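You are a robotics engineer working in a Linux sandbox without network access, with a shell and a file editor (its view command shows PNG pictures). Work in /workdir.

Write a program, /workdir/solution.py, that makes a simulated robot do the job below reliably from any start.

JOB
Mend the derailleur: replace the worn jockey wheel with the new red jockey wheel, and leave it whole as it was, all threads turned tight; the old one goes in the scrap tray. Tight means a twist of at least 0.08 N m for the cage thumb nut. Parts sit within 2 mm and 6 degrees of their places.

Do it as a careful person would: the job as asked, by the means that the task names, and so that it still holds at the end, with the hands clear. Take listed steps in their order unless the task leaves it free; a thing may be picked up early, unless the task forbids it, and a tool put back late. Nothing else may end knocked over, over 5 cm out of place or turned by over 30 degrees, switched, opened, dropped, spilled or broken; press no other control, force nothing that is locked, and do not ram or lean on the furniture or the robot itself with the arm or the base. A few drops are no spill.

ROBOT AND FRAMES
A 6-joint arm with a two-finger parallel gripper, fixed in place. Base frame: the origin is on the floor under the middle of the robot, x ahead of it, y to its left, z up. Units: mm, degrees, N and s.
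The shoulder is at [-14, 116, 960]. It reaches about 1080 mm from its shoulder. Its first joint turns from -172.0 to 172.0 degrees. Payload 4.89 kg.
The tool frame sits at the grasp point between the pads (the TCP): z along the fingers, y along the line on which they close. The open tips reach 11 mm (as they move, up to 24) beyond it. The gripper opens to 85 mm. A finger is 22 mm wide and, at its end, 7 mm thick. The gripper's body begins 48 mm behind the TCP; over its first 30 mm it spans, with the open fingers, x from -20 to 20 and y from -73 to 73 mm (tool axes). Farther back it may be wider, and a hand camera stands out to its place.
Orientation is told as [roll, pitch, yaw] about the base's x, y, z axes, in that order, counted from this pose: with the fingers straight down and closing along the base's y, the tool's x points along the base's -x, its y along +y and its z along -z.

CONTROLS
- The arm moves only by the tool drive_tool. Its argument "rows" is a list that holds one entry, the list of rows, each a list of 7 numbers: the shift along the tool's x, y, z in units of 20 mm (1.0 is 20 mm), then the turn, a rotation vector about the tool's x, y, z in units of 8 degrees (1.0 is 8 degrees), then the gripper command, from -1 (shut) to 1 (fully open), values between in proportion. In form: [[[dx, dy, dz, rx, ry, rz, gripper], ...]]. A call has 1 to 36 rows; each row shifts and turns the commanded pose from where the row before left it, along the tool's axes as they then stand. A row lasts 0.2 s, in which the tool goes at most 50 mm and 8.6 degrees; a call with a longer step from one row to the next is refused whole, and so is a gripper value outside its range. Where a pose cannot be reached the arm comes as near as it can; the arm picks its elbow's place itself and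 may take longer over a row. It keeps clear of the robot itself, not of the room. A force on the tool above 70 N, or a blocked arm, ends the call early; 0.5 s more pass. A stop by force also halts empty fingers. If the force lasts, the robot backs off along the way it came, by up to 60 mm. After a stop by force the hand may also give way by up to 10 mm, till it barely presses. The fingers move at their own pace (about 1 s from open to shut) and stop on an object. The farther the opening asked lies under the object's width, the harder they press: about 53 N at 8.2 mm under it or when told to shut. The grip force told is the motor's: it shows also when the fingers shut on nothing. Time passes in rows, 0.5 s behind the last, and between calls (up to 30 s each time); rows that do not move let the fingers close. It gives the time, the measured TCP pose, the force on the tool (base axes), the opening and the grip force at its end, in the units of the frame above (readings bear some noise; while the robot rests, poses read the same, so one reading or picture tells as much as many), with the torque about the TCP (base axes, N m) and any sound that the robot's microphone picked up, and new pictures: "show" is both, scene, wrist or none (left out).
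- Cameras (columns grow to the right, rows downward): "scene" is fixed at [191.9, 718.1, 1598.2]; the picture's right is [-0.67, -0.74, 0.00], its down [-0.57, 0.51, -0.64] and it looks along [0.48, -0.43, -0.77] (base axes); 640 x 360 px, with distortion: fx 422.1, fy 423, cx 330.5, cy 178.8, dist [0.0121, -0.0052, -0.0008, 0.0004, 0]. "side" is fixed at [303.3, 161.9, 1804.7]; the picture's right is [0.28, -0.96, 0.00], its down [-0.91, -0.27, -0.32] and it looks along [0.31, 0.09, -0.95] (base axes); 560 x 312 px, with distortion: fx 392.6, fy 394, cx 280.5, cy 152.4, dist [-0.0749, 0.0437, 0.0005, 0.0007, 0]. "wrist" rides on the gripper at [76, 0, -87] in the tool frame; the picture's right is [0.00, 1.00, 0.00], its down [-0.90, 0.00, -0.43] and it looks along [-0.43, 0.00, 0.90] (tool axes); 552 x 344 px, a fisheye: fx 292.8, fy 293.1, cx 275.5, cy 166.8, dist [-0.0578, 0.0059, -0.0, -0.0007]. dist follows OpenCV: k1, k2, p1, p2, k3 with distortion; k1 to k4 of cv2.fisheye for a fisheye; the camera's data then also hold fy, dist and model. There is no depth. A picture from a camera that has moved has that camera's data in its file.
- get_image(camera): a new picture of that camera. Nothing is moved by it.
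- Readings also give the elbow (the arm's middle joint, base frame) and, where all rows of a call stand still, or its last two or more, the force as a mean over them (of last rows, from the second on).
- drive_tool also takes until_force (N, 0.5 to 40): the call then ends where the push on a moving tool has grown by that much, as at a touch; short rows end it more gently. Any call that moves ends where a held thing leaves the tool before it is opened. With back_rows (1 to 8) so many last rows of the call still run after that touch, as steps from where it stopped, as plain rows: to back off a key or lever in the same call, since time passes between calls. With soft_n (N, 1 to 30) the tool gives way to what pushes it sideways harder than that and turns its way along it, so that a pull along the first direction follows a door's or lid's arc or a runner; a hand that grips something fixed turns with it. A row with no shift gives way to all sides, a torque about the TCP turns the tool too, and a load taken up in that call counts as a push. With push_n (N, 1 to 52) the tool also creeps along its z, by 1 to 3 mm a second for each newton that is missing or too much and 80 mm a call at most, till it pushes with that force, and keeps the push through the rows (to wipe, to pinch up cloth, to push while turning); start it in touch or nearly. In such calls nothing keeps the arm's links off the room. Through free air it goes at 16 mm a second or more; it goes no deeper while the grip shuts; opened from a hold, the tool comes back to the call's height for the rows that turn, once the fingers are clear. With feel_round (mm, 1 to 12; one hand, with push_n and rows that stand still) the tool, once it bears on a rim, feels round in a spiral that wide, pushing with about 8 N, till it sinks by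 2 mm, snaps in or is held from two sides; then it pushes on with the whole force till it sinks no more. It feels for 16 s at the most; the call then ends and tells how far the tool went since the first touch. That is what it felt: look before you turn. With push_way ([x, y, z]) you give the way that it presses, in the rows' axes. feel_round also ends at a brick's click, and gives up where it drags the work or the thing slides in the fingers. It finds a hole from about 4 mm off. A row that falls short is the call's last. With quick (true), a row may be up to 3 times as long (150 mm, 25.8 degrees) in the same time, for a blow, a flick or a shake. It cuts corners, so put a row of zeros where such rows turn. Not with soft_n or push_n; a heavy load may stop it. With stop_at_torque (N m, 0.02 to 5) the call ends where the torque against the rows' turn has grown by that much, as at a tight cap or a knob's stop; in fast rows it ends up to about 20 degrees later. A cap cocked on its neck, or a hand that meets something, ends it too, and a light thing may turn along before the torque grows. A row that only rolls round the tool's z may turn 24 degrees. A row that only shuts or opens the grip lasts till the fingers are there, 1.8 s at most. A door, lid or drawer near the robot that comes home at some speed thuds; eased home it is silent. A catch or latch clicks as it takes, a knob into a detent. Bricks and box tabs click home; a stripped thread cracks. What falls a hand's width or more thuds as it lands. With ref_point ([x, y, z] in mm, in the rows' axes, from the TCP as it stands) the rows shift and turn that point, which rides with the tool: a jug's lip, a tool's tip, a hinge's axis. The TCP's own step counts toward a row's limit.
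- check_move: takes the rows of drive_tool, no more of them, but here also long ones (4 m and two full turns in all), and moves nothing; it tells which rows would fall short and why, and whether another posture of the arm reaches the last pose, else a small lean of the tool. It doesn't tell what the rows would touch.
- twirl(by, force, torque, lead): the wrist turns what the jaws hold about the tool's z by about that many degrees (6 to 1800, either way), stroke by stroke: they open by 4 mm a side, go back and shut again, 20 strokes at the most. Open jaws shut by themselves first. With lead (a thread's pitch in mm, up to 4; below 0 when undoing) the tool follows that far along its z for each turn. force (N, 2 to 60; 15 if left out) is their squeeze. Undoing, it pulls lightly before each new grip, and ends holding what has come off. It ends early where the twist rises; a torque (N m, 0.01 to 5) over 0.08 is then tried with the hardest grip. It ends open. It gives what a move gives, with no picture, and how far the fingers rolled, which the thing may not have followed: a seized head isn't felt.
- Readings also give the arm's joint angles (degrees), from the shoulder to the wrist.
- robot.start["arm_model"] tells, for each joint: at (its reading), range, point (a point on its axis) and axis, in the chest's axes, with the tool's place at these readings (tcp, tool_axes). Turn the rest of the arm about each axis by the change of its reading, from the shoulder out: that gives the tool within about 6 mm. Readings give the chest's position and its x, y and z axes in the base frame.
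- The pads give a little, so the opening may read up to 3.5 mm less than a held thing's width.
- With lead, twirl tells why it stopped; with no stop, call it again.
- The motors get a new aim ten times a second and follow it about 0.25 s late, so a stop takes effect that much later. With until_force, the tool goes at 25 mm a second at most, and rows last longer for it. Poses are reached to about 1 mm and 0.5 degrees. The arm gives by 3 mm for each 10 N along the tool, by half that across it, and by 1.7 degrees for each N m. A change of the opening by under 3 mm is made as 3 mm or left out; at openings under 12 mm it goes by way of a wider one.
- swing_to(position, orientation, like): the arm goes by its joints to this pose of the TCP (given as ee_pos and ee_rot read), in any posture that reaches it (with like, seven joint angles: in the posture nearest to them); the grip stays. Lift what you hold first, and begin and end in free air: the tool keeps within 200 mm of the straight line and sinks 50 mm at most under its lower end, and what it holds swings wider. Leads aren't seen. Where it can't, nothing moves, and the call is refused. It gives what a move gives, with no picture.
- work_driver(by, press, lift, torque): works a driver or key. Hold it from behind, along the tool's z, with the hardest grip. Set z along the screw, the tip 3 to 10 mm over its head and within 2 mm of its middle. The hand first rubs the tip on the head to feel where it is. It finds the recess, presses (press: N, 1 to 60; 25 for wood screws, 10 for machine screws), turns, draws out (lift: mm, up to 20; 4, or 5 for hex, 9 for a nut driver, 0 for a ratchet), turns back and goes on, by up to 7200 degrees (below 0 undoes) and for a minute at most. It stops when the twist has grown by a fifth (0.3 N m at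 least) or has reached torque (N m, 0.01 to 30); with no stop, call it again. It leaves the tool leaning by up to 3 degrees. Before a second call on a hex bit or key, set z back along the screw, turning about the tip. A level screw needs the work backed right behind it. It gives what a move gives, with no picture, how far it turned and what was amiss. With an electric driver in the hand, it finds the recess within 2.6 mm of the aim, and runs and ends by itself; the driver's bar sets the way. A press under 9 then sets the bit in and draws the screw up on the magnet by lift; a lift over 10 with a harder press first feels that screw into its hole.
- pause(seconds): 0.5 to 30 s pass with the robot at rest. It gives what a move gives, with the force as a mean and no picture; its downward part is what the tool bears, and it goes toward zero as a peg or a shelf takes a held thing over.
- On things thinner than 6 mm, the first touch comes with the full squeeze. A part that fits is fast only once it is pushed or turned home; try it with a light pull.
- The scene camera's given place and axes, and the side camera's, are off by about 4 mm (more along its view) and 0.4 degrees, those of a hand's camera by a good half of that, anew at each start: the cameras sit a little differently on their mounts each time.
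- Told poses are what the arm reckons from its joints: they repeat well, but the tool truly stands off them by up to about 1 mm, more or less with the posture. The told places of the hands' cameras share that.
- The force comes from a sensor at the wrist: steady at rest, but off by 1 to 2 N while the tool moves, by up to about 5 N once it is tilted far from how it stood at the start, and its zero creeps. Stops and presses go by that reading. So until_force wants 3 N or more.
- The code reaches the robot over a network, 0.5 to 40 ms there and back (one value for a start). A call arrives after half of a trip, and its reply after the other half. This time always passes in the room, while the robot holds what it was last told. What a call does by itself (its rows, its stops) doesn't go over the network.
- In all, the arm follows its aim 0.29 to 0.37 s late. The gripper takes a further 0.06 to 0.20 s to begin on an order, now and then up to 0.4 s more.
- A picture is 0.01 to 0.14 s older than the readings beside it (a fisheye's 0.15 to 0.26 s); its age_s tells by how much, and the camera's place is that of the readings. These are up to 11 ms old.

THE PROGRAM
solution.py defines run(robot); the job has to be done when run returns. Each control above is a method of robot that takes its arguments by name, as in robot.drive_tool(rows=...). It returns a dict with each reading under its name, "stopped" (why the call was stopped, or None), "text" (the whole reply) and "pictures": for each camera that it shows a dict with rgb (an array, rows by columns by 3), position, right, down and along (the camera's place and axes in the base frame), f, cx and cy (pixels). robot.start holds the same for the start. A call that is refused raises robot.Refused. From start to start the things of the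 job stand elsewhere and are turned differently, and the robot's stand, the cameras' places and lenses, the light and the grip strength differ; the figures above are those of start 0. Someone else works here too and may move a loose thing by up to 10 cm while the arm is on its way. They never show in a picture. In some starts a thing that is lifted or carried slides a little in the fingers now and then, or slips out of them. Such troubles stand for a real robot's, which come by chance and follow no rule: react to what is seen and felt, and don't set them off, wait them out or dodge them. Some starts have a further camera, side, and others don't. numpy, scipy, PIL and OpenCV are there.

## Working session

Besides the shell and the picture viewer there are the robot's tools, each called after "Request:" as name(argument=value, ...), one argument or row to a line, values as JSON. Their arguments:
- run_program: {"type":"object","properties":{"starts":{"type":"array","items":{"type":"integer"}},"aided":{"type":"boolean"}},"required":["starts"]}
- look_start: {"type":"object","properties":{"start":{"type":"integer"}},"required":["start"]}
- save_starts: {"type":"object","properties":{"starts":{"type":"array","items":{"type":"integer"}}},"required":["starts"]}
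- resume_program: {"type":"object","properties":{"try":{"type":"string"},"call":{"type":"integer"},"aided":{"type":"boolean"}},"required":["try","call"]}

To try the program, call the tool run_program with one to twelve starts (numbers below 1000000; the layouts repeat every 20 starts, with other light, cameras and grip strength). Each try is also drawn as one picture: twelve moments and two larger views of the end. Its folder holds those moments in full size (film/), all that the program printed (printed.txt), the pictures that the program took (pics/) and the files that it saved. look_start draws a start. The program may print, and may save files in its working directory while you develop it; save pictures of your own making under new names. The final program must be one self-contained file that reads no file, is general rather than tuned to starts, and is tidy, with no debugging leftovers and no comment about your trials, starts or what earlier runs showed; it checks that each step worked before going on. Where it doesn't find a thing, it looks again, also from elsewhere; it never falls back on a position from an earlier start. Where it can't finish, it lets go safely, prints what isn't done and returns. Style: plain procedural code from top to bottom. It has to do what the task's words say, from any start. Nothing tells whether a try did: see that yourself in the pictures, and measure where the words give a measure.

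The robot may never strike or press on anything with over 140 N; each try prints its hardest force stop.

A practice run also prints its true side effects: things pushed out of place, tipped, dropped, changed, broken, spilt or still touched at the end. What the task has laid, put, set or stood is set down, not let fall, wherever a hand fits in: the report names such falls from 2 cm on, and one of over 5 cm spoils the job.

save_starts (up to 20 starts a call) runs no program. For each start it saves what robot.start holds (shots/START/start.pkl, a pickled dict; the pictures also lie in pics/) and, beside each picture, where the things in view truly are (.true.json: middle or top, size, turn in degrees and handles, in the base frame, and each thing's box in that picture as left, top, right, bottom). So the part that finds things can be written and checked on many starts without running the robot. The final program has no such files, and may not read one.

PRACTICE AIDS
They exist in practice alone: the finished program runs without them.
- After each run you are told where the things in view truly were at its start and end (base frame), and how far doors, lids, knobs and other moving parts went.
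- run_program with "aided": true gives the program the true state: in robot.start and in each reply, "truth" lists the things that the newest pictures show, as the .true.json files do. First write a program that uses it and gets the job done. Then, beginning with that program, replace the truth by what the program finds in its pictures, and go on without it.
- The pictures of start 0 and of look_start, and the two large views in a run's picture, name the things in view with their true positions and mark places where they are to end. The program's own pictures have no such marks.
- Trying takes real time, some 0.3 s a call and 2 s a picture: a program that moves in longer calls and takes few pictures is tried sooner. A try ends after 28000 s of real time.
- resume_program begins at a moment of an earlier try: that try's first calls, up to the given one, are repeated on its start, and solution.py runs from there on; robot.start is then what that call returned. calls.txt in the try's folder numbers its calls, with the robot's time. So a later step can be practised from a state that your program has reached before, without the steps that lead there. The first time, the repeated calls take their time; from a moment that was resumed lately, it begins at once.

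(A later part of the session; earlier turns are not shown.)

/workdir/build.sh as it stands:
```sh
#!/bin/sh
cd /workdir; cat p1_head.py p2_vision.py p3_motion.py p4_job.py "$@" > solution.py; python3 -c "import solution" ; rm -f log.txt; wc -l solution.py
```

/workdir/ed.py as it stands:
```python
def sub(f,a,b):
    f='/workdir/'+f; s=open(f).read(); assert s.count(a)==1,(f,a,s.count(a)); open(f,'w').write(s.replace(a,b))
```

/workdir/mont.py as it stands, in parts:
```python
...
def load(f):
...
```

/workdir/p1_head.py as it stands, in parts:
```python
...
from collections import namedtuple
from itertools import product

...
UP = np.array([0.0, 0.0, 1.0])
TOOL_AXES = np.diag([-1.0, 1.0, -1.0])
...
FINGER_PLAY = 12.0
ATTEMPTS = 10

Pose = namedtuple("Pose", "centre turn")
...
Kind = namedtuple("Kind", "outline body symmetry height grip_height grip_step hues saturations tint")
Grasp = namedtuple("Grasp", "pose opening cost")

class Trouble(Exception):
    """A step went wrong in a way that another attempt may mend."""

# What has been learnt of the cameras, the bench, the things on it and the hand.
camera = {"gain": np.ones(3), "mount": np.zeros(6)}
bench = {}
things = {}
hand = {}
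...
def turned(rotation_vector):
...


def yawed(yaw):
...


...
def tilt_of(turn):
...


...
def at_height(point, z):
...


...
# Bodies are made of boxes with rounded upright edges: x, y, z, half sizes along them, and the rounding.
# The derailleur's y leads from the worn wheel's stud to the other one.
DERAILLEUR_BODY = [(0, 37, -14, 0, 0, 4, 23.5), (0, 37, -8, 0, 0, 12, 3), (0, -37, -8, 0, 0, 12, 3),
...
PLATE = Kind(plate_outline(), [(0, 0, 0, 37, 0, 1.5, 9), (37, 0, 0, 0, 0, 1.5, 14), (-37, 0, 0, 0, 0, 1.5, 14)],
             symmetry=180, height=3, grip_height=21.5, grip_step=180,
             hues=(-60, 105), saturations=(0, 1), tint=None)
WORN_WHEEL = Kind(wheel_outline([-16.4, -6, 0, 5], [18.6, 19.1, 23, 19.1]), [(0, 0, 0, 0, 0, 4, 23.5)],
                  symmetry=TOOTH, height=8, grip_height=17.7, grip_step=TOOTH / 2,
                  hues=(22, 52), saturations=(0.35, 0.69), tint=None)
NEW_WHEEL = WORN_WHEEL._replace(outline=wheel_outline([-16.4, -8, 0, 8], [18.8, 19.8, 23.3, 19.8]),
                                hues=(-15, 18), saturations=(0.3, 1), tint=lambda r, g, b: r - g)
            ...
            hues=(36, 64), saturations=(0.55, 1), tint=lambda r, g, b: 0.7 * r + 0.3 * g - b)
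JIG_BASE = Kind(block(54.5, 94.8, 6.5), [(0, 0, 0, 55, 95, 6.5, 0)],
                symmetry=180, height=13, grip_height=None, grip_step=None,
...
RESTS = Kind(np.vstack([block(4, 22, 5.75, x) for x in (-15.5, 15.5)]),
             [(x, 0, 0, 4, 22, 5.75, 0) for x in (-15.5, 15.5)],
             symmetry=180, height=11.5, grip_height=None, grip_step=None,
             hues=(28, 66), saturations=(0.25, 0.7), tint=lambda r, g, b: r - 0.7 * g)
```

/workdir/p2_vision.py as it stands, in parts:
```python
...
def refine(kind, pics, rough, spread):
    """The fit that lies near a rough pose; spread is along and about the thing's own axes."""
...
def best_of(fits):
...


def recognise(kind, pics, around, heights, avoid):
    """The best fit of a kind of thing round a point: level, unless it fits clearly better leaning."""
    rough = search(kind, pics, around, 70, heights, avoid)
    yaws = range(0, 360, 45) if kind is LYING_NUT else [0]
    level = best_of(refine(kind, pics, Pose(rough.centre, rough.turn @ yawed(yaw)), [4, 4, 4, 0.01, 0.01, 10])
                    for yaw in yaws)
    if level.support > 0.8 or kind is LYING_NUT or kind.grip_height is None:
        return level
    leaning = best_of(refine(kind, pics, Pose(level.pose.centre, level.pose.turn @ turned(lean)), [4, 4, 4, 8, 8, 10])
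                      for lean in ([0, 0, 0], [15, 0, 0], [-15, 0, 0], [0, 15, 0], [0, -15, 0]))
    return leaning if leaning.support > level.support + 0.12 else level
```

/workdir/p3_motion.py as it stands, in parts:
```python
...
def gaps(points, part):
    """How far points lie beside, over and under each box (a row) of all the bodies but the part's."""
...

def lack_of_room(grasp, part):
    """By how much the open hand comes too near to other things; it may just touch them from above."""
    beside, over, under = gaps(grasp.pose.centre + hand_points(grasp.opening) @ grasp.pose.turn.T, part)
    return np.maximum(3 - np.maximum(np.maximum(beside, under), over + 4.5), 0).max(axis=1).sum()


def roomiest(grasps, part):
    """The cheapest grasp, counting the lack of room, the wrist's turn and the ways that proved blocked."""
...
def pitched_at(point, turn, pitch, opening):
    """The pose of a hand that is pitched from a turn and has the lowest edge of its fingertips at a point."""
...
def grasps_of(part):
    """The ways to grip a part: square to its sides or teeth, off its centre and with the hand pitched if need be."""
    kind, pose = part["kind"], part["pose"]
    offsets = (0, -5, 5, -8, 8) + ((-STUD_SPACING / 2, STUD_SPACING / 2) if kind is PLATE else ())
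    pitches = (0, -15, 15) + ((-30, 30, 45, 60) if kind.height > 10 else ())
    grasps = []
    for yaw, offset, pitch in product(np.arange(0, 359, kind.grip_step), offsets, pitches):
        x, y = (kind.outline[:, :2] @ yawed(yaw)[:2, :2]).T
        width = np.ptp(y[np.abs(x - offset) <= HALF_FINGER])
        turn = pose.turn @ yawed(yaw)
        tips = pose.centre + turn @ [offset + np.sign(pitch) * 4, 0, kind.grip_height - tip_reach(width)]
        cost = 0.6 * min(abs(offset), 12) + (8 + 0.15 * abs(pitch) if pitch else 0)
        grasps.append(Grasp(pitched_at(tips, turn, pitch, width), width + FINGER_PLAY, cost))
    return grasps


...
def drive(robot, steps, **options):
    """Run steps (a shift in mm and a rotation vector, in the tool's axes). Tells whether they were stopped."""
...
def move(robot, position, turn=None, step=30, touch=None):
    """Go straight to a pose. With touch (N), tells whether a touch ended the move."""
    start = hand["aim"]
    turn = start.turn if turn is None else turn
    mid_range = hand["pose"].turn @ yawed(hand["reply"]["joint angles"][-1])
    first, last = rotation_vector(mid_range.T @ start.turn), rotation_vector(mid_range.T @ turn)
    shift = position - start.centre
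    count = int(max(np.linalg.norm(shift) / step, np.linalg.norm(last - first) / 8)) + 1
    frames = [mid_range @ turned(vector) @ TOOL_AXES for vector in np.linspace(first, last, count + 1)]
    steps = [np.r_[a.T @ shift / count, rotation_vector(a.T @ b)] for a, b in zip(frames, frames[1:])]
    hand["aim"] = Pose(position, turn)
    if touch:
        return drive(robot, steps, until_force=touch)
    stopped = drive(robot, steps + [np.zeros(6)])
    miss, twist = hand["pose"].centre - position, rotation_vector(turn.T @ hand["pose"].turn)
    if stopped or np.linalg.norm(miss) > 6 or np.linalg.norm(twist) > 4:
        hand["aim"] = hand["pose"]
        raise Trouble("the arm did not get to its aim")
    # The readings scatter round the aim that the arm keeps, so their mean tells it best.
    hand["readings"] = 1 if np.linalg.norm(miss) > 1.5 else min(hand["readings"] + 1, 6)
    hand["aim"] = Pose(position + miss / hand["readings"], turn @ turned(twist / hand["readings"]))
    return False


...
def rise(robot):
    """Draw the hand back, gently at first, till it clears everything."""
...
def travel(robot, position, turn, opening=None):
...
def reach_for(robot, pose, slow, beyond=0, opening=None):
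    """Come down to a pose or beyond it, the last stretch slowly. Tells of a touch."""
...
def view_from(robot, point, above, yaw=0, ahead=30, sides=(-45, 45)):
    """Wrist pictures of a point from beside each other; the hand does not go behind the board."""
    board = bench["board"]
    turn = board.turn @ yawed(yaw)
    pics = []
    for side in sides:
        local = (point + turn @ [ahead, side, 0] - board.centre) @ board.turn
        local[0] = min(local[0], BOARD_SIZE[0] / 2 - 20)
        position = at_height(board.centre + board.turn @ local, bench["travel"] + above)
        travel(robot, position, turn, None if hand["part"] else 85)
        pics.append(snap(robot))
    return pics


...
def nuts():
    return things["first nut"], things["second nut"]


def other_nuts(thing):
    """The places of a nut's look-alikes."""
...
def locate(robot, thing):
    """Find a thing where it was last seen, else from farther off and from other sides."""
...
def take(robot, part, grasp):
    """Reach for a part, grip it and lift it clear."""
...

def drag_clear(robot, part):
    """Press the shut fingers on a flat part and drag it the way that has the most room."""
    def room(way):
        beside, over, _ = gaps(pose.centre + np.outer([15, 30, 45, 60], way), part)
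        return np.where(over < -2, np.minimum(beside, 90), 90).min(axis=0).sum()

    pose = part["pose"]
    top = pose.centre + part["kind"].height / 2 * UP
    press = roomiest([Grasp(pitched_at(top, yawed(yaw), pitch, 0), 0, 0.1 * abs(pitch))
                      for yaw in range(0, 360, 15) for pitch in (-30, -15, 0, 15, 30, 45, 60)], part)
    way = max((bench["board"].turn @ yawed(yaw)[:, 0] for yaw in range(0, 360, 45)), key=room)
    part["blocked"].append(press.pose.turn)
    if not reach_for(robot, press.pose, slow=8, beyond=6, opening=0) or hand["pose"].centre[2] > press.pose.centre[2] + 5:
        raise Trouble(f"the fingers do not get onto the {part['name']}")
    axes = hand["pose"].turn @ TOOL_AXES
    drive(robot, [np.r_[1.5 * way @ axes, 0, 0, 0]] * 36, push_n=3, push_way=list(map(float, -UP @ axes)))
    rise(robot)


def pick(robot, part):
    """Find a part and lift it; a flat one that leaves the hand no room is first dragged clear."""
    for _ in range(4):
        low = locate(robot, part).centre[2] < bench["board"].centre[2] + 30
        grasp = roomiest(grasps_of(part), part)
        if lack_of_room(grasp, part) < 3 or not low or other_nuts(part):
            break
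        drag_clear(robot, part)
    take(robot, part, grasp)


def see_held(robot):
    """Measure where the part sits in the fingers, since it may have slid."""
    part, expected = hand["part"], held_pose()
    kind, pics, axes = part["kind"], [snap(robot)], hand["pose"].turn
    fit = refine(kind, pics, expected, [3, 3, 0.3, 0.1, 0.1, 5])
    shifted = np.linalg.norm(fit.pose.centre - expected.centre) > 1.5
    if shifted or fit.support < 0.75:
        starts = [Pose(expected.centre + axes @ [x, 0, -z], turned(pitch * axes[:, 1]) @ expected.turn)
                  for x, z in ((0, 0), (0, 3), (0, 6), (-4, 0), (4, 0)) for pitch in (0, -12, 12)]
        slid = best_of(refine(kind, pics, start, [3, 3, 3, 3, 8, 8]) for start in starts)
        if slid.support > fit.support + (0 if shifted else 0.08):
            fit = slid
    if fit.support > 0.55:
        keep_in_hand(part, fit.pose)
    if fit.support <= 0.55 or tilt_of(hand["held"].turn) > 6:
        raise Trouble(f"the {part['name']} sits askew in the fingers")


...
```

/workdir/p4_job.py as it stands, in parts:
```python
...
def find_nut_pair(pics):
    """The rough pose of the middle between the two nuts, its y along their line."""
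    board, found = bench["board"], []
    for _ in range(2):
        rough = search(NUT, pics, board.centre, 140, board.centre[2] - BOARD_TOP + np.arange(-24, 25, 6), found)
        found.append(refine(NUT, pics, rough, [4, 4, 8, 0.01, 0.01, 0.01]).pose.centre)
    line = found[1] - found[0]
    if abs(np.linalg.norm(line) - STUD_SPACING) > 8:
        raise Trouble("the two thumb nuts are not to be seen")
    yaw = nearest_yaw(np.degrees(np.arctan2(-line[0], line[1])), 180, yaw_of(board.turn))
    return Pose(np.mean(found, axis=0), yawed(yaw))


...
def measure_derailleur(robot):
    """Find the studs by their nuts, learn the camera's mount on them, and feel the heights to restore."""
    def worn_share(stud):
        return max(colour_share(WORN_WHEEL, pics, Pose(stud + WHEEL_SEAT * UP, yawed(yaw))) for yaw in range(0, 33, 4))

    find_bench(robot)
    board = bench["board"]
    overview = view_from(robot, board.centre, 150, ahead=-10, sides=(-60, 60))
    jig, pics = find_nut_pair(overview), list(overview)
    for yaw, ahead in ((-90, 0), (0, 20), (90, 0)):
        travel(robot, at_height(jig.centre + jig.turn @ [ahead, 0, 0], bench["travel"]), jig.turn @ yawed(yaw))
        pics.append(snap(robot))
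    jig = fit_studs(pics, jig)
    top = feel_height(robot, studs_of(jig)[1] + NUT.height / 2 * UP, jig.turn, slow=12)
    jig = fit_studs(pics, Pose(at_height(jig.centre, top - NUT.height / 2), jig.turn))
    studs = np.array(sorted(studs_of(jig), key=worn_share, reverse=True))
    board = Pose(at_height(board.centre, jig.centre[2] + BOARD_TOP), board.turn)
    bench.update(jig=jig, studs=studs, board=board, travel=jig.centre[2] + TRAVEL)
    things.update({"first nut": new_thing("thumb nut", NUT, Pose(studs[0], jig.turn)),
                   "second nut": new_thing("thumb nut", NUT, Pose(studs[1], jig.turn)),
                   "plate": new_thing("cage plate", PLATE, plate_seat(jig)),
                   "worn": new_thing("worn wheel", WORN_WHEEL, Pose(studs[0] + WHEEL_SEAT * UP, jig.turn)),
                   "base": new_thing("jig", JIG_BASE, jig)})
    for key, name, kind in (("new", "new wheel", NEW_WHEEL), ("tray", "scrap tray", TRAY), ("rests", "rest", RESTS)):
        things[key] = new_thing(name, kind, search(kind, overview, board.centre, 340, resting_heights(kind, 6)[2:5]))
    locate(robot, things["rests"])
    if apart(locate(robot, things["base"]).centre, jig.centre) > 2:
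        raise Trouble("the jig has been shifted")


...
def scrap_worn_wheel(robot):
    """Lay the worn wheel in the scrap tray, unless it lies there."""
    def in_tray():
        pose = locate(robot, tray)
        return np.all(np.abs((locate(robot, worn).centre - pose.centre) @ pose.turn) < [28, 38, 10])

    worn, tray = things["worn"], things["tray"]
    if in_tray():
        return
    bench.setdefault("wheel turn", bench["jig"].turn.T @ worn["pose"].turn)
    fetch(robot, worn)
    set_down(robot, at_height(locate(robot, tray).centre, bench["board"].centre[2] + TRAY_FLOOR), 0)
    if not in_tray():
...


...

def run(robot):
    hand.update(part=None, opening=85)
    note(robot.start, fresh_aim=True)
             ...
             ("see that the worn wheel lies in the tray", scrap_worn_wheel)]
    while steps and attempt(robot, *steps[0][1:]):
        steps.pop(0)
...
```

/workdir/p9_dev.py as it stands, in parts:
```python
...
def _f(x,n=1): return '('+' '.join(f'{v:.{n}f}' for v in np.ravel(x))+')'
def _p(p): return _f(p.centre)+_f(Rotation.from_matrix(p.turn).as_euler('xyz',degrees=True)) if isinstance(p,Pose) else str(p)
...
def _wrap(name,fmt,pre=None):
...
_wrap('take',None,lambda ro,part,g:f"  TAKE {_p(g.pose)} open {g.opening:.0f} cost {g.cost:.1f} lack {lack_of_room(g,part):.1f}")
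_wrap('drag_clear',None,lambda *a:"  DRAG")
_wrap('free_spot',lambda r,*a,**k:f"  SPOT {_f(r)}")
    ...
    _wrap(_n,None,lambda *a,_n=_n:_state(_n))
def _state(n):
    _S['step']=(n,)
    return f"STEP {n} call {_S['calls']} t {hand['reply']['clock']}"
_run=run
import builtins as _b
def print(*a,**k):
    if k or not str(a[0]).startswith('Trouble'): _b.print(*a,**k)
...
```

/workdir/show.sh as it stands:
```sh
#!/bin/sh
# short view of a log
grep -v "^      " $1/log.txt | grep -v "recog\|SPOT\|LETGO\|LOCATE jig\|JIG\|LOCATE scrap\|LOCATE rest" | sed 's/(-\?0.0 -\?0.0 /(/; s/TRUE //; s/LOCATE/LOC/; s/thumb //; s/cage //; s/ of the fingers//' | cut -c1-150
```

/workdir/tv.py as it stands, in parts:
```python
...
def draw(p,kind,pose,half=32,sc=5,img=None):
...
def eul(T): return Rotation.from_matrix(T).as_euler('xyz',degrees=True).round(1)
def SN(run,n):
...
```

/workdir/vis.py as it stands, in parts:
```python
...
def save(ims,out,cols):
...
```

```bash
cd /workdir && cat > t21.py <<'E'
exec(open('tv.py').read())
ims=[]
for ns in ((58,59),(60,61),(68,69)):
    pics=[SN('015_start13',n) for n in ns]; camera['mount']=pics[0]['mount']
    level=refine(PLATE,pics,Pose(np.array([568,386,763.]),yawed(90)),[4,4,4,.01,.01,10])
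    print(ns,level.pose.centre.round(1),round(level.support,2))
    fits=[]
    for a in (-65,-45,-20,0,20,45,65):
        f=refine(PLATE,pics,Pose(level.pose.centre,level.pose.turn@turned([a,0,0])),[4,4,4,8,8,10]); fits.append(f)
        print('  ',a,f.pose.centre.round(1),eul(f.pose.turn),round(f.support,2))
    b=best_of(fits)
    ims+=[draw(pics[0],PLATE,b.pose,half=90,sc=2.5),draw(pics[1],None,b.pose,half=90,sc=2.5)]
vis.save(ims,'v/a.png',2)
E
python3 t21.py
```

```text
(58, 59) [567.7 386.1 764. ] 0.51
   -65 [569.9 385.8 762.3] [-56.2  -0.8  90.2] 0.78
   -45 [568.9 386.2 763.4] [-44.1  -2.   91.9] 0.51
   -20 [567.4 386.3 765.3] [-8.   1.3 90. ] 0.51
   0 [567.3 386.2 766.4] [12.1  3.8 88.9] 0.51
   20 [567.3 386.2 766.7] [14.4  4.1 88.9] 0.51
   45 [568.1 386.2 764.2] [21.5  0.3 89.7] 0.5
   65 [569.7 386.1 762.4] [44.5 -0.  91.3] 0.44
(60, 61) [568.5 386.2 761.8] 0.52
   -65 [570.1 386.1 761.6] [-55.9  -0.1  90.1] 0.81
   -45 [570.1 386.2 761.5] [-55.3   0.   90.1] 0.77
   -20 [568.8 386.2 762.1] [-10.6  -0.6  90. ] 0.51
   0 [568.8 386.1 762. ] [10.4 -0.9 90.4] 0.57
   20 [569.1 386.1 761.9] [14.2 -1.  90.4] 0.58
   45 [570.3 386.3 761.3] [29.  -0.5 90.4] 0.59
   65 [569.2 386.1 762.1] [40.5 -1.9 90.9] 0.45
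(68, 69) [570.5 385.9 762. ] 0.6
   -65 [570.1 386.  763.4] [-55.9   0.1  89.9] 0.86
   -45 [570.3 385.9 763.1] [-54.2   0.2  89.8] 0.86
   -20 [571.6 386.  761.5] [-18.8  -0.4  90.2] 0.81
   0 [571.5 386.  761.5] [-16.6  -0.3  90. ] 0.82
   20 [571.5 386.  761.6] [-14.7  -0.5  90.2] 0.82
   45 [569.9 385.9 764. ] [52.   2.5 87.8] 0.31
   65 [571.9 386.2 760.6] [67.6 -5.7 94. ] 0.24
```

View /workdir/v/a.png

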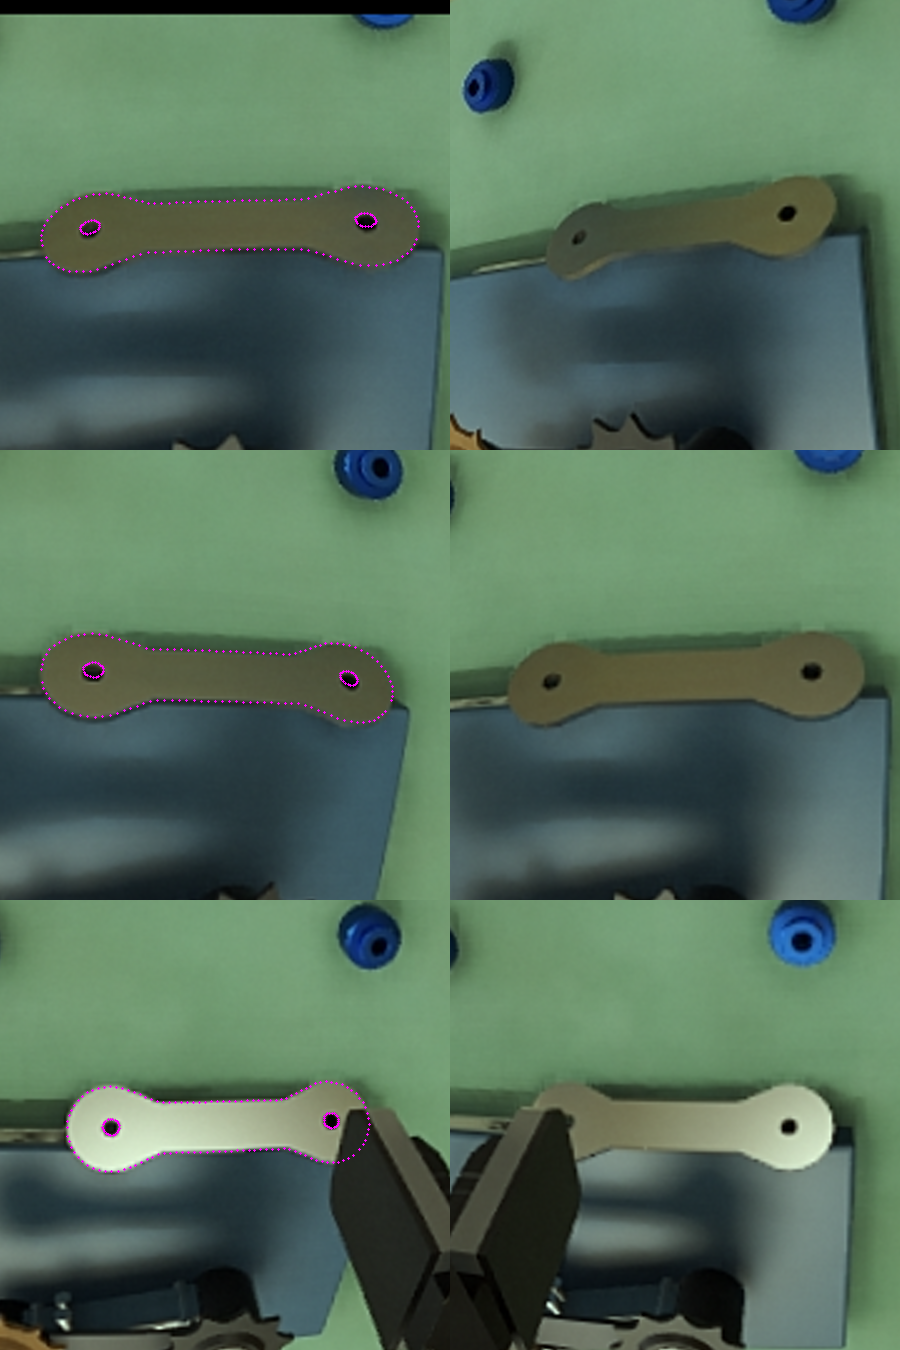

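```bash
cd /workdir && cat > e1.py <<'E'
from ed import sub
sub('p2_vision.py','''    leaning = best_of(refine(kind, pics, Pose(level.pose.centre, level.pose.turn @ turned(lean)), [4, 4, 4, 8, 8, 10])
                      for lean in ([0, 0, 0], [15, 0, 0], [-15, 0, 0], [0, 15, 0], [0, -15, 0]))
''','''    leans = [turned(angle * axis) for angle in (-60, -35, -15, 15, 35, 60) for axis in np.eye(3)[:2]]
    leaning = best_of(refine(kind, pics, Pose(level.pose.centre, level.pose.turn @ lean), [4, 4, 4, 8, 8, 10])
                      for lean in leans)
''')
sub('p1_head.py','''

# What has been learnt''','''

class OutOfReach(Trouble):
    """The arm fell short of its aim."""


# What has been learnt''')
sub('p3_motion.py','''        raise Trouble("the arm did not get to its aim")
''','''        raise Trouble("something is in the arm's way") if stopped else OutOfReach("the arm fell short of its aim")
''')
sub('p3_motion.py','''        travel(robot, position, turn, None if hand["part"] else 85)
''','''        with suppress(OutOfReach):
            travel(robot, position, turn, None if hand["part"] else 85)
''')
sub('p1_head.py','''from itertools''','''from contextlib import suppress
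from itertools''')
sub('p3_motion.py','''        cost = 0.6 * min(abs(offset), 12) + (8 + 0.15 * abs(pitch) if pitch else 0)
''','''        cost = 0.6 * min(abs(offset), 10) + 0.15 * abs(pitch) + (16 if pitch or abs(offset) > 10 else 0)
''')
sub('p3_motion.py','''def lack_of_room(''','''def covered(part):
    """Whether something hangs over a part, so that lifting it would catch on that."""
    pose, outline = part["pose"], part["kind"].outline
    beside, _, under = gaps(pose.centre + outline[:, [0, 1, 4]] @ pose.turn.T, part)
    return np.any((beside < 3) & (under > 0))


def lack_of_room(''')
sub('p3_motion.py','''    part["blocked"].append(press.pose.turn)
    if not reach_for(robot, press.pose, slow=8, beyond=6, opening=0) or hand["pose"].centre[2] > press.pose.centre[2] + 5:
        raise''','''    early = 5 + 0.2 * tilt_of(pose.turn)
    part["blocked"].append(press.pose.turn)
    touched = reach_for(robot, press.pose, slow=early + 3, beyond=6, opening=0)
    if not touched or hand["pose"].centre[2] > press.pose.centre[2] + early:
        raise''')
sub('p3_motion.py','''    """Find a part and lift it; a flat one that leaves the hand no room is first dragged clear."""
    for _ in range(4):
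        low = locate(robot, part).centre[2] < bench["board"].centre[2] + 30
        grasp = roomiest(grasps_of(part), part)
        if lack_of_room(grasp, part) < 3 or not low or other_nuts(part):
            break
        drag_clear(robot, part)
    take(robot, part, grasp)
''','''    """Find a part and lift it. A fallen flat one that leans or lacks room is first dragged clear."""
    for drags in range(4):
        pose = locate(robot, part)
        grasp = roomiest(grasps_of(part), part)
        awkward = tilt_of(pose.turn) > 10 or covered(part) or lack_of_room(grasp, part) > 3 or len(part["blocked"]) > 1
        if not awkward or drags == 3 or other_nuts(part) or pose.centre[2] > bench["board"].centre[2] + 30:
            break
        drag_clear(robot, part)
    take(robot, part, grasp)
''')
sub('p4_job.py','''    locate(robot, things["rests"])
''','''    rests = locate(robot, things["rests"])
    things["rests"]["pose"] = Pose(at_height(rests.centre, board.centre[2] + RESTS.height / 2), rests.turn)
''')
sub('p9_dev.py','''def _state(n):
    _S['step']=(n,)
''','''def _state(n):
    _S['step']=(n,)
    _kinds={id(v):k for k,v in globals().items() if isinstance(v,Kind)}
    _t=lambda d:{k:('P',*v) if isinstance(v,Pose) else ('K',_kinds[id(v)]) if isinstance(v,Kind) else v for k,v in d.items()}
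    _pk.dump(dict(camera=camera,bench=_t(bench),things={k:_t(v) for k,v in things.items()}),open(f"state_{_S['calls']}.pkl",'wb'))
''')
E
python3 e1.py
cat > mkres.py <<'E'
# usage: mkres.py RUN CALL STEPINDEX [NSTEPS] [thing=x,y,z] -> p7_resume.py
import sys,pickle,base64,re,os,numpy as np
exec(open('p1_head.py').read())
run,call,first=sys.argv[1],sys.argv[2],int(sys.argv[3]); n=int(sys.argv[4]) if len(sys.argv)>4 else 20
f=f'runs/{run}/state_{call}.pkl'
if os.path.exists(f): st=pickle.load(open(f,'rb'))
else:
    l=[l for l in open(f'runs/{run}/log.txt') if 'STUDS' in l][1]
    v=[float(x) for x in re.findall(r'-?\d+\.\d+',l)]; C=np.array(v[:3]); T=yawed(v[5])
    P=lambda d,y=0:('P',C+np.array(d,float),T@yawed(y))
    th={'first nut':('thumb nut','NUT',P((-115,-37,-65))),'second nut':('thumb nut','NUT',P((-115,37,-65))),'plate':('cage plate','PLATE',P((-95,200,-59),90)),
        'worn':('worn wheel','WORN_WHEEL',P((0,-37,-14))),'base':('jig','JIG_BASE',P((0,0,-65.5))),'new':('new wheel','NEW_WHEEL',P((-5,200,-56))),'tray':('scrap tray','TRAY',P((5,-225,-58))),'rests':('rest','RESTS',P((-95,200,-66.2),90))}
    th={k:dict(name=a,kind=('K',b),pose=c,blocked=[]) for k,(a,b,c) in th.items()}
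    for a in sys.argv[5:]:
        k,p=a.split('='); th[k]['pose']=('P',np.array(eval(p),float),th[k]['pose'][2])
    st=dict(camera=dict(gain=np.ones(3),mount=np.array(v[6:12])),bench={'board':P((-15,0,-72)),'jig':P((0,0,0)),'studs':C+np.outer([-37,37],T[:,1]),'travel':C[2]+45,'wheel turn':yawed(-16)},things=th)
src=open('p4_job.py').read(); body=src[src.index('def run(robot):'):]
body=body.replace('    while steps and','    _restore(robot); steps=steps[%d:%d]\n    while steps and'%(first,first+n))
open('p7_resume.py','w').write(f'''
import pickle as _pk0, base64 as _b64
def _restore(robot):
    st=_pk0.loads(_b64.b64decode({base64.b64encode(pickle.dumps(st))!r}))
    u=lambda d:{{k:Pose(*v[1:]) if type(v) is tuple and v[0]=='P' else globals()[v[1]] if type(v) is tuple else v for k,v in d.items()}}
    camera.update(st['camera']); bench.update(u(st['bench'])); things.update({{k:u(v) for k,v in st['things'].items()}})
    hand['opening']=robot.start['finger_gap']
'''+body)
E
python3 mkres.py 015_start13 208 3 1 plate=572,386,762 && ./build.sh p7_resume.py p9_dev.py; sed -n 205,212p runs/015_start13/calls.txt | cut -c1-150
```

```text
1255 solution.py
205 672.8 s drive_tool
206 674.2 s drive_tool
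207 675.2 s drive_tool
208 677.7 s pause
209 680.9 s drive_tool
210 680.9 s get_image
211 682.5 s drive_tool
212 682.5 s get_image
```

Request:
resume_program(
  try="015_start13",
  call=208,
  aided=true,
)

```text
start 13: the program ran to its end; ended at 1538 s after 374 calls; force stops 0; side effects: none; picture: runs/016_start13/film.png
truly, at the start (base frame, mm): black jockey wheel middle [630.0, 387.0, 810.0], turned -90.0 degrees; red jockey wheel middle [625.0, 550.0, 768.0], turned -90.0 degrees; cage plate middle [630.0, 350.0, 815.0], turned -90.0 degrees; cage thumb nut middle [630.0, 387.0, 824.0], turned -90.0 degrees; cage thumb nut middle [630.0, 313.0, 824.0], turned -90.0 degrees; worn jockey wheel middle [630.0, 313.0, 810.0], turned -90.0 degrees; scrap top [635.0, 125.0, 756.0], turned -90.0 degrees
truly, at the end (base frame, mm): black jockey wheel middle [630.0, 386.0, 810.0], turned -91.0 degrees; red jockey wheel middle [625.0, 549.0, 768.0], turned -90.0 degrees; cage plate middle [554.0, 288.0, 753.0], turned -89.0 degrees; cage thumb nut middle [498.0, 430.0, 759.0], turned -68.0 degrees; cage thumb nut middle [510.0, 307.0, 759.0], turned 80.0 degrees; worn jockey wheel middle [630.0, 312.0, 810.0], turned -88.0 degrees; scrap top [635.0, 125.0, 756.0], turned -90.0 degrees; derailleur in its jig middle [630.0, 350.0, 790.0], turned -90.0 degrees; derailleur board middle [615.0, 350.0, 754.0], turned -90.0 degrees; scrap tray middle [635.0, 125.0, 766.0], turned -90.0 degrees
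Not done: take off the cage plate.
```

```bash
cd /workdir && ./show.sh runs/016_start13 | head -60
```

```text
STEP take_off_plate call 0 t 677.7
  LOC plate (570.2 386.0 762.1)(-55.4 -0.2 90.2) (570 387 763) y-90.0 t132
  DRAG
  LOC plate (568.7 386.5 761.6)(-50.4 -0.6 90.1) (568 387 762) y-90.0 t138
  DRAG
  LOC plate (567.9 386.9 760.9)(-47.0 -0.2 89.9) (567 387 761) y-90.0 t140
  DRAG
  LOC plate (567.9 387.2 761.4)(-47.0 0.1 90.0) (567 387 761) y-90.0 t140
  TAKE (552.1 392.3 776.0)(-47.0 0.1 90.0) open 28 cost 3.0 lack 4.7
TROUBLE something is in the fingers' way to the plate
STEP take_off_plate call 45 t 785.0
  LOC plate (567.7 387.1 761.2)(-48.2 -0.4 90.0) (567 387 761) y-90.0 t140
  DRAG
  LOC plate (566.1 387.2 761.3)(-44.1 0.1 89.9) (566 388 761) y-90.0 t143
  DRAG
  LOC plate (566.4 387.4 760.4)(-43.0 -0.2 89.9) (566 388 761) y-90.0 t143
  DRAG
  LOC plate (566.8 387.4 760.3)(-43.2 -0.4 89.9) (566 388 761) y-90.0 t144
  TAKE (550.7 387.1 777.5)(-44.1 10.5 79.5) open 28 cost 18.2 lack 3.0
TROUBLE something is in the fingers' way to the plate
STEP take_off_plate call 88 t 891.2
  LOC plate (566.7 387.6 759.7)(-43.3 -0.0 90.1) (566 388 761) y-90.0 t144
  DRAG
  LOC plate (566.3 387.6 760.9)(-43.9 -0.1 89.8) (566 388 761) y-90.0 t144
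  DRAG
  LOC plate (566.2 387.8 760.8)(-43.9 -0.3 89.8) (566 388 761) y-90.0 t144
  DRAG
  LOC plate (566.1 387.3 759.7)(-43.2 -0.1 89.9) (566 388 761) y-90.0 t144
  TAKE (550.0 387.6 776.8)(44.2 11.0 -79.7) open 28 cost 18.2 lack 3.0
TROUBLE something is in the fingers' way to the plate
STEP take_off_plate call 132 t 1001.2
  LOC plate (555.5 288.3 753.2)(91.0) (554 288 753) y-89.0 t180
  TAKE (555.5 288.3 774.7)(91.0) open 28 cost 0.0 lack 3.0
TROUBLE something is in the fingers' way to the plate
STEP take_off_plate call 149 t 1029.7
  LOC plate (555.2 288.0 753.5)(91.0) (554 288 753) y-89.0 t180
  TAKE (555.2 288.3 777.0)(0.0 -15.0 91.0) open 28 cost 18.2 lack 3.0
TROUBLE something is in the fingers' way to the plate
STEP take_off_plate call 158 t 1047.9
  LOC plate (555.2 288.0 753.5)(91.0) (554 288 753) y-89.0 t180
  DRAG
  LOC plate (555.2 288.1 753.0)(90.9) (554 288 753) y-89.0 t180
  DRAG
  LOC plate (555.6 288.0 753.8)(91.1) (554 288 753) y-89.0 t180
  DRAG
  LOC plate (555.1 287.9 753.8)(90.8) (554 288 753) y-89.0 t180
  TAKE (555.1 287.6 777.3)(0.0 15.0 90.8) open 28 cost 18.2 lack 3.0
TROUBLE something is in the fingers' way to the plate
STEP take_off_plate call 202 t 1142.6
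  LOC plate (554.9 287.9 753.6)(91.0) (554 288 753) y-89.0 t180
  DRAG
  LOC plate (554.8 287.9 752.9)(90.8) (554 288 753) y-89.0 t180
  DRAG
  LOC plate (555.0 287.6 753.1)(90.9) (554 288 753) y-89.0 t180
  DRAG
  LOC plate (555.4 287.8 753.2)(90.8) (554 288 753) y-89.0 t180
  TAKE (555.4 287.8 774.7)(90.8) open 28 cost 0.0 lack 3.0
TROUBLE something is in the fingers' way to the plate
STEP take_off_plate call 246 t 1240.9
  LOC plate (555.0 287.6 753.2)(91.0) (554 288 753) y-89.0 t180
```

```bash
cd /workdir && grep -v "refine\|recog\|pic" runs/016_start13/log.txt | cut -c1-220 | sed -n '4,22p'; echo ...;  awk '/STEP take_off_plate call 132/{f=1} /STEP take_off_plate call 202/{f=0} f' runs/016_start13/log.txt | grep -v "refine\|recog\|pic" | cut -c1-220 | sed -n '8,50p'
```

```text
  LOCATE cage plate (570.2 386.0 762.1)(-55.4 -0.2 90.2) TRUE (570 387 763) y-90.0 t132
  DRAG
      #5 drive  t 686.4 (570.1 385.8 868.7) (-0.3 0.0 -0.2) F (-0.1 -0.3 -1.1) Tz 0.02 gap 5.9 1.1 
      #6 drive  t 687.2 (570.2 386.1 868.7) (-0.3 0.0 -0.2) F (-0.0 -0.5 -0.8) Tz 0.01 gap 0.0 30.0 
      #7 drive {'until_force': 5} t 690.4 (570.0 386.3 806.5) (-0.3 0.0 -0.1) F (-0.3 -0.5 -0.4) Tz 0.02 gap 0.0 29.7 
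      #8 drive {'until_force': 3} t 694.2 (570.2 386.3 793.3) (-0.3 0.0 -0.1) F (-0.2 -0.5 -0.2) Tz 0.02 gap 0.0 31.3 stopped in row 16: the force on the tool changed by as much as was asked; the commanded pose now lies 
      #9 drive {'push_n': 3, 'push_way': [8.470329472543003e-22, 0.00523596383141958, 0.9999862922474269]} t 702.0 (531.0 425.5 775.8) (-0.4 0.0 -0.1) F (1.0 -3.7 3.4) Tz 0.02 gap 0.0 29.8 
      #10 drive {'until_force': 12} t 704.0 (530.5 425.7 799.9) (-0.3 0.0 -0.1) F (-0.4 -0.7 -0.3) Tz 0.01 gap 0.0 30.2 
      #11 drive  t 705.6 (530.5 425.4 867.3) (-0.3 0.0 -0.1) F (-0.7 -0.3 0.0) Tz 0.01 gap 0.0 29.8 
      #12 drive  t 707.1 (599.8 340.9 868.6) (0.3 0.2 -0.1) F (-0.6 -0.9 -0.3) Tz 0.01 gap 85.0 0.0 
      #14 drive  t 708.8 (600.3 430.6 868.5) (0.0 0.2 -0.1) F (0.1 -0.9 -0.8) Tz 0.02 gap 85.0 0.0 
  LOCATE cage plate (568.7 386.5 761.6)(-50.4 -0.6 90.1) TRUE (568 387 762) y-90.0 t138
  DRAG
      #16 drive  t 712.8 (549.3 386.6 878.0) (-0.2 -15.2 0.0) F (0.1 0.3 0.9) Tz -0.02 gap 0.0 23.9 
      #17 drive  t 713.6 (549.3 386.6 877.9) (-0.2 -15.1 0.0) F (0.3 0.3 0.8) Tz -0.02 gap 0.0 28.6 
      #18 drive {'until_force': 5} t 717.2 (568.5 386.9 806.6) (-0.2 -15.1 0.0) F (-0.4 -0.5 1.2) Tz 0.02 gap 0.0 28.8 
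      #19 drive {'until_force': 3} t 721.2 (572.6 387.2 792.3) (-0.2 -15.1 0.0) F (0.1 0.4 1.3) Tz -0.01 gap 0.0 31.0 stopped in row 18: the force on the tool changed by as much as was asked; the commanded pose now lies 
      #20 drive {'push_n': 3, 'push_way': [0.26050450864264835, 0.0033701284053383475, 0.9654667488895637]} t 729.0 (535.5 426.0 777.8) (-0.3 -15.2 0.0) F (2.1 -1.8 3.6) Tz -0.01 gap 0.0 28.6 
      #21 drive {'until_force': 12} t 731.0 (527.7 426.3 801.3) (-0.2 -15.1 0.0) F (0.3 0.6 0.6) Tz -0.02 gap 0.0 28.9 
...
  LOCATE cage plate (555.5 288.3 753.2)(0.0 -0.0 91.0) TRUE (554 288 753) y-89.0 t180
  TAKE (555.5 288.3 774.7)(0.0 -0.0 91.0) open 28 cost 0.0 lack 3.0
      #145 drive  t 1021.5 (556.0 288.4 868.3) (0.0 0.0 91.0) F (-0.4 -0.5 -0.2) Tz 0.02 gap 28.0 0.1 
      #146 drive  t 1022.3 (556.0 288.4 868.2) (0.0 0.0 90.9) F (-0.2 -0.6 -0.4) Tz 0.01 gap 28.0 0.0 
      #147 drive {'until_force': 5} t 1026.4 (555.8 288.4 789.5) (0.0 0.1 90.9) F (-1.1 -1.0 1.2) Tz 0.02 gap 28.0 0.0 stopped in row 17: the force on the tool changed by as much as was asked; the commanded pose now lies
TROUBLE something is in the fingers' way to the cage plate
      #148 drive {'until_force': 12} t 1028.3 (556.0 288.6 815.1) (0.0 0.0 90.9) F (-1.5 -1.8 -0.6) Tz 0.01 gap 28.0 0.1 
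      #149 drive  t 1029.7 (555.5 288.3 868.6) (0.0 0.0 90.9) F (-0.6 -1.1 -0.3) Tz 0.01 gap 28.0 0.2 
STEP take_off_plate call 149 t 1029.7
      #150 drive  t 1032.9 (586.0 243.8 868.4) (-0.3 0.0 -0.2) F (-0.7 -0.8 -0.5) Tz 0.01 gap 85.0 0.1 
      #152 drive  t 1034.3 (585.3 333.6 868.5) (0.1 0.1 -0.1) F (-0.6 -0.8 -0.3) Tz 0.03 gap 85.0 0.1 
  LOCATE cage plate (555.2 288.0 753.5)(0.0 -0.0 91.0) TRUE (554 288 753) y-89.0 t180
  TAKE (555.2 288.3 777.0)(0.0 -15.0 91.0) open 28 cost 18.2 lack 3.0
      #154 drive  t 1039.0 (555.9 261.2 878.0) (0.0 -15.1 91.1) F (0.2 -0.9 -0.5) Tz 0.03 gap 28.7 0.1 
      #155 drive  t 1039.7 (555.9 261.2 878.0) (0.1 -15.1 91.0) F (-0.1 -0.9 -0.4) Tz 0.02 gap 28.7 0.0 
      #156 drive {'until_force': 5} t 1044.3 (555.5 284.8 791.0) (0.1 -15.1 91.0) F (-1.3 -1.2 1.0) Tz 0.03 gap 28.7 0.1 stopped in row 19: the force on the tool changed by as much as was asked; the commanded pose now li
TROUBLE something is in the fingers' way to the cage plate
      #157 drive {'until_force': 12} t 1046.3 (555.3 277.9 816.3) (0.1 -15.1 91.0) F (0.0 -1.9 -0.6) Tz 0.02 gap 28.7 0.1 
      #158 drive  t 1047.9 (555.9 261.0 877.8) (0.0 -15.1 91.0) F (-0.3 -1.4 -0.3) Tz -0.01 gap 28.7 0.1 
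STEP take_off_plate call 158 t 1047.9
      #159 drive  t 1051.1 (585.2 243.1 868.8) (-0.2 -0.1 -0.1) F (-1.1 -1.6 -1.1) Tz 0.02 gap 85.0 0.1 
      #161 drive  t 1052.5 (584.4 333.6 868.8) (0.1 -0.1 0.0) F (-0.2 -1.4 -0.7) Tz 0.01 gap 85.0 0.0 
  LOCATE cage plate (555.2 288.0 753.5)(0.0 -0.0 91.0) TRUE (554 288 753) y-89.0 t180
  DRAG
      #163 drive  t 1055.1 (555.5 288.4 869.4) (0.0 -0.1 0.0) F (-0.5 -1.4 0.0) Tz 0.01 gap 2.4 1.3 
      #164 drive  t 1055.9 (554.8 288.2 868.8) (0.0 0.0 0.0) F (-0.2 -1.5 -0.3) Tz 0.01 gap 0.0 30.8 
      #165 drive {'until_force': 5} t 1059.9 (555.4 288.2 787.2) (0.0 0.0 0.0) F (-0.8 -1.0 -0.2) Tz 0.02 gap 0.0 30.8 
      #166 drive {'until_force': 3} t 1062.8 (555.8 288.3 778.6) (0.0 0.0 0.0) F (-0.9 -1.1 0.1) Tz 0.02 gap 0.0 30.8 stopped in row 12: the force on the tool changed by as much as was asked; the commanded pose now lies 
      #167 drive {'push_n': 3, 'push_way': [0.0, 0.0, 1.0]} t 1070.7 (516.5 248.8 775.7) (0.1 0.0 0.0) F (0.7 0.9 3.1) Tz -0.01 gap 0.0 31.1 
      #168 drive {'until_force': 12} t 1072.6 (515.4 248.2 800.8) (0.0 0.0 0.0) F (-0.5 -0.6 -0.6) Tz 0.0 gap 0.0 30.9 
      #169 drive  t 1074.2 (515.5 248.0 868.0) (0.0 0.0 0.0) F (-0.3 -1.0 -0.2) Tz 0.0 gap 0.0 30.6 
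      #170 drive  t 1075.6 (585.5 243.1 868.5) (-0.1 0.3 0.0) F (-0.7 -0.9 -0.4) Tz 0.01 gap 84.7 0.1 
      #172 drive  t 1077.0 (585.8 333.7 868.4) (-0.1 -0.2 -0.5) F (-0.8 -1.6 0.5) Tz 0.01 gap 85.0 0.1 
  LOCATE cage plate (555.2 288.1 753.0)(0.0 -0.0 90.9) TRUE (554 288 753) y-89.0 t180
  DRAG
      #174 drive  t 1080.0 (555.1 288.9 869.1) (0.0 -0.1 30.2) F (0.0 -1.1 -0.2) Tz 0.0 gap 0.0 32.9 
      #175 drive  t 1080.8 (555.1 288.9 869.1) (0.0 -0.1 30.2) F (-0.1 -1.0 -0.4) Tz 0.01 gap 0.0 33.0 
      #176 drive {'until_force': 5} t 1084.8 (555.1 289.0 787.3) (0.0 -0.1 30.2) F (-0.4 -1.3 0.5) Tz 0.03 gap 0.0 33.5 
      #177 drive {'until_force': 3} t 1087.7 (555.4 288.1 778.6) (0.0 -0.1 30.2) F (-0.6 0.1 0.1) Tz 0.02 gap 0.0 30.9 stopped in row 12: the force on the tool changed by as much as was asked; the commanded pose now lies
      #178 drive {'push_n': 3, 'push_way': [0.001745328365898309, 0.0, 0.9999984769132878]} t 1095.5 (517.1 249.5 775.6) (0.0 -0.2 30.2) F (1.1 1.4 2.5) Tz 0.0 gap 0.0 30.8 
      #179 drive {'until_force': 12} t 1097.5 (515.3 248.8 800.5) (0.0 -0.1 30.2) F (-1.0 -0.5 -0.6) Tz 0.01 gap 0.0 32.5 
      #180 drive  t 1099.1 (515.8 248.8 867.2) (0.0 -0.1 30.2) F (-0.5 -1.9 -0.6) Tz 0.0 gap 0.0 32.7 
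      #181 drive  t 1100.7 (585.6 242.7 869.8) (0.0 -0.1 -0.4) F (0.0 -0.8 -0.1) Tz 0.0 gap 85.0 0.0 
```

```bash
cd /workdir && for r in 013_start9 014_start9 015_start16; do ./show.sh runs/$r | grep -B1 -A2 DRAG; done; grep -h "push_way" runs/013_start9/log.txt runs/014_start9/log.txt | cut -c1-220
```

```text
  LOC worn wheel (652.0 101.5 760.7)(-23.7) (652 101 760) y-98.0 t0
  DRAG
  LOC worn wheel (615.3 138.5 760.1)(-24.6) (615 138 760) y-98.0 t0
  TAKE (615.3 138.5 777.8)(90.0) open 56 cost 0.0 lack 0.0
      #476 drive {'push_n': 3, 'push_way': [-0.005235963831419579, -0.0034906035662378133, 0.9999801999887294]} t 1069.2 (612.8 140.3 788.1) (0.1 0.1 0.0) F (1.2 -2.1 3.1) Tz -0.02 gap 0.0 35.4 grep: runs/014_start9/log.txt: No such file or directory
grep: runs/014_start9/log.txt: No such file or directory
```

```bash
cd /workdir && cat > e2.py <<'E'
from ed import sub
s=open('p3_motion.py').read()
a=s.index('def drag_clear'); b=s.index('def see_held')
s=s[:a]+'''def shoves_of(part):
    """The ways to shove a flat part towards more room with the shut fingers: from behind it, or else by its top."""
    pose, kind = part["pose"], part["kind"]
    rim = pose.centre + kind.outline[:, [0, 1, 5]] @ pose.turn.T
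    shoves = []
    for heading in range(0, 360, 15):
        way = yawed(heading)[:, 0]
        beside, over, under = gaps(np.vstack([rim + distance * way for distance in (SHOVE / 2, SHOVE)]), part)
        room = np.where(over < -2, np.maximum(beside, np.where(under > 0, 0, -np.inf)), np.inf).min(axis=0)
        if room.min() < -3:
            continue
        starts = ((rim[np.argmin(rim @ way)] - 15 * way, 0), (pose.centre + kind.height / 2 * UP, 25))
        for (start, cost), yaw, pitch in product(starts, range(0, 360, 90), (0, -15, 15, -30, 30, 45, 60)):
            press = pitched_at(start, yawed(heading + yaw), pitch, 0)
            end = Grasp(Pose(press.centre + SHOVE * way, press.turn), 0, 0)
            cost += 0.2 * abs(pitch) - 0.5 * np.minimum(room, 60).mean() + 8 * lack_of_room(end, part)
            shoves.append(Grasp(press, 0, cost, way))
    return shoves


def shove_clear(robot, part):
    shove = roomiest(shoves_of(part), part)
    if shove:
        part["blocked"].append(shove.pose.turn)
        if reach_for(robot, shove.pose, slow=12, beyond=14, opening=0):
            drive(robot, np.zeros((6, 6)), push_n=3, push_way=list(map(float, -UP @ shove.pose.turn @ TOOL_AXES)))
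            move(robot, hand["aim"].centre + SHOVE * shove.way, step=3, touch=9)
        rise(robot)


def pick(robot, part):
    """Find a part and lift it. A fallen flat one that leans or lacks room is first shoved clear."""
    for shoves in range(4):
        pose = locate(robot, part)
        grasp = roomiest(grasps_of(part), part)
        awkward = tilt_of(pose.turn) > 10 or covered(part) or lack_of_room(grasp, part) > 2 or len(part["blocked"]) > 1
        if not awkward or shoves == 3 or other_nuts(part) or pose.centre[2] > bench["board"].centre[2] + 30:
            break
        shove_clear(robot, part)
    take(robot, part, grasp)


'''+s[b:]
open('p3_motion.py','w').write(s)
sub('p1_head.py','Grasp = namedtuple("Grasp", "pose opening cost")','Grasp = namedtuple("Grasp", "pose opening cost way", defaults=[None])')
sub('p1_head.py','ATTEMPTS = 10','SHOVE = 55.0\nATTEMPTS = 10')
sub('p9_dev.py','''_wrap('drag_clear',None,lambda *a:"  DRAG")''','''_wrap('roomiest',lambda g,gs,part:f"  SHOVE {_p(g.pose)} way {_f(g.way)} cost {g.cost:.1f} lack {lack_of_room(g,part):.1f}" if g and g.way is not None else "      -")''')
E
python3 e2.py
cat > t22.py <<'E'
import time
for f in ('p1_head.py','p2_vision.py','p3_motion.py','p4_job.py','p7_resume.py'): exec(open(f).read())
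class R: start={'finger_gap':0}
_restore(R)
def test(key,c,e):
    part=things[key]; old=part['pose']; part['pose']=Pose(np.array(c,float),Rotation.from_euler('xyz',e,degrees=True).as_matrix())
    g=roomiest(grasps_of(part),part); t=time.time()
    s=roomiest(shoves_of(part),part)
    E=lambda T:Rotation.from_matrix(T).as_euler('xyz',degrees=True).round()
    print(key,c,e,'| grasp',round(g.cost,1),round(lack_of_room(g,part),1),'cov',covered(part),'| shove',s and (s.pose.centre.round(),E(s.pose.turn),s.way.round(2)[:2],round(s.cost,1),round(lack_of_room(s,part),1)),round(time.time()-t,1))
    part['pose']=old
test('plate',(570.5,386,762),(-55,0,90))
test('plate',(566.5,386,760.5),(-43,0,90))
test('plate',(555.5,288,753.3),(0,0,91))
test('plate',(561.5,350,753.3),(0,0,90))
test('plate',(573,377,767),(0,-15,31))
test('plate',(592,407,766.5),(0,0,80))
test('plate',(600,350,766.5),(0,0,90))
test('plate',(620,250,760),(0,-12,90))
test('new',(627,463,761),(-19,5,0))
test('new',(624,448,768.5),(-42,0,0))
test('new',(600,387,769),(0,0,0))
test('new',(615,330,769),(0,0,0))
test('new',(552,350,756),(0,0,0))
test('new',(626,550,768),(0,0,0))
test('plate',(536,550,765),(0,0,90))
E
python3 t22.py
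```

```text
plate (570.5, 386, 762) (-55, 0, 90) | grasp 22.0 3.0 cov False | shove (array([582., 449., 789.]), array([  0.,   0., -30.]), array([-0.5 , -0.87]), np.float64(-17.6), np.float64(0.0)) 1.2
plate (566.5, 386, 760.5) (-43, 0, 90) | grasp 3.0 3.5 cov False | shove (array([579., 323., 788.]), array([ 0.,  0., 30.]), array([-0.5 ,  0.87]), np.float64(-19.6), np.float64(0.0)) 1.4
plate (555.5, 288, 753.3) (0, 0, 91) | grasp 0.0 3.0 cov False | shove (array([563., 353., 776.]), array([ 0.,  0., 75.]), array([-0.26, -0.97]), np.float64(-17.7), np.float64(0.0)) 1.2
plate (561.5, 350, 753.3) (0, 0, 90) | grasp 0.0 3.0 cov False | shove (array([565., 416., 778.]), array([  0.,  15., -15.]), array([-0.26, -0.97]), np.float64(-7.9), np.float64(0.0)) 1.1
plate (573, 377, 767) (0, -15, 31) | grasp 3.0 0.2 cov True | shove (array([542., 330., 778.]), array([ 0.,  0., -0.]), array([0., 1.]), np.float64(-14.8), np.float64(0.0)) 0.8
plate (592, 407, 766.5) (0, 0, 80) | grasp 22.0 0.0 cov False | shove (array([626., 451., 789.]), array([ 0.,  0., 15.]), array([-0.97, -0.26]), np.float64(-27.6), np.float64(0.0)) 1.5
plate (600, 350, 766.5) (0, 0, 90) | grasp 0.0 4.9 cov True | shove (array([624., 290., 787.]), array([   0.,   60., -105.]), array([-0.97,  0.26]), np.float64(-11.4), np.float64(0.0)) 1.4
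plate (620, 250, 760) (0, -12, 90) | grasp 4.8 2.0 cov True | shove (array([649., 214., 775.]), array([ 0.,  0., -0.]), array([-1.,  0.]), np.float64(-12.7), np.float64(0.0)) 1.4
new (627, 463, 761) (-19, 5, 0) | grasp 0.0 0.0 cov False | shove (array([599., 438., 791.]), array([ 0.,  0., 45.]), array([0.71, 0.71]), np.float64(-28.0), np.float64(0.0)) 1.5
new (624, 448, 768.5) (-42, 0, 0) | grasp 0.0 0.0 cov False | shove (array([599., 423., 802.]), array([  0.,   0., -30.]), array([0.5 , 0.87]), np.float64(-28.0), np.float64(0.0)) 1.3
new (600, 387, 769) (0, 0, 0) | grasp 3.0 0.0 cov True | shove (array([598., 350., 794.]), array([  0., -15.,  -0.]), array([0., 1.]), np.float64(-12.3), np.float64(0.0)) 1.7
new (615, 330, 769) (0, 0, 0) | grasp 3.0 7.6 cov True | shove (array([616., 287., 790.]), array([   0.,   60., -150.]), array([-0.5 ,  0.87]), np.float64(2.5), np.float64(0.0)) 1.5
new (552, 350, 756) (0, 0, 0) | grasp 0.0 0.0 cov True | shove (array([547., 388., 781.]), array([ 0., 15., -0.]), array([-0., -1.]), np.float64(-4.7), np.float64(0.0)) 1.0
new (626, 550, 768) (0, 0, 0) | grasp 0.0 0.0 cov False | shove (array([588., 546., 791.]), array([0., 0., 0.]), array([1., 0.]), np.float64(-30.0), np.float64(0.0)) 1.6
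plate (536, 550, 765) (0, 0, 90) | grasp 0.0 0.0 cov False | shove (array([565., 513., 788.]), array([ 0.,  0., -0.]), array([-1.,  0.]), np.float64(-30.0), np.float64(0.0)) 1.5
```

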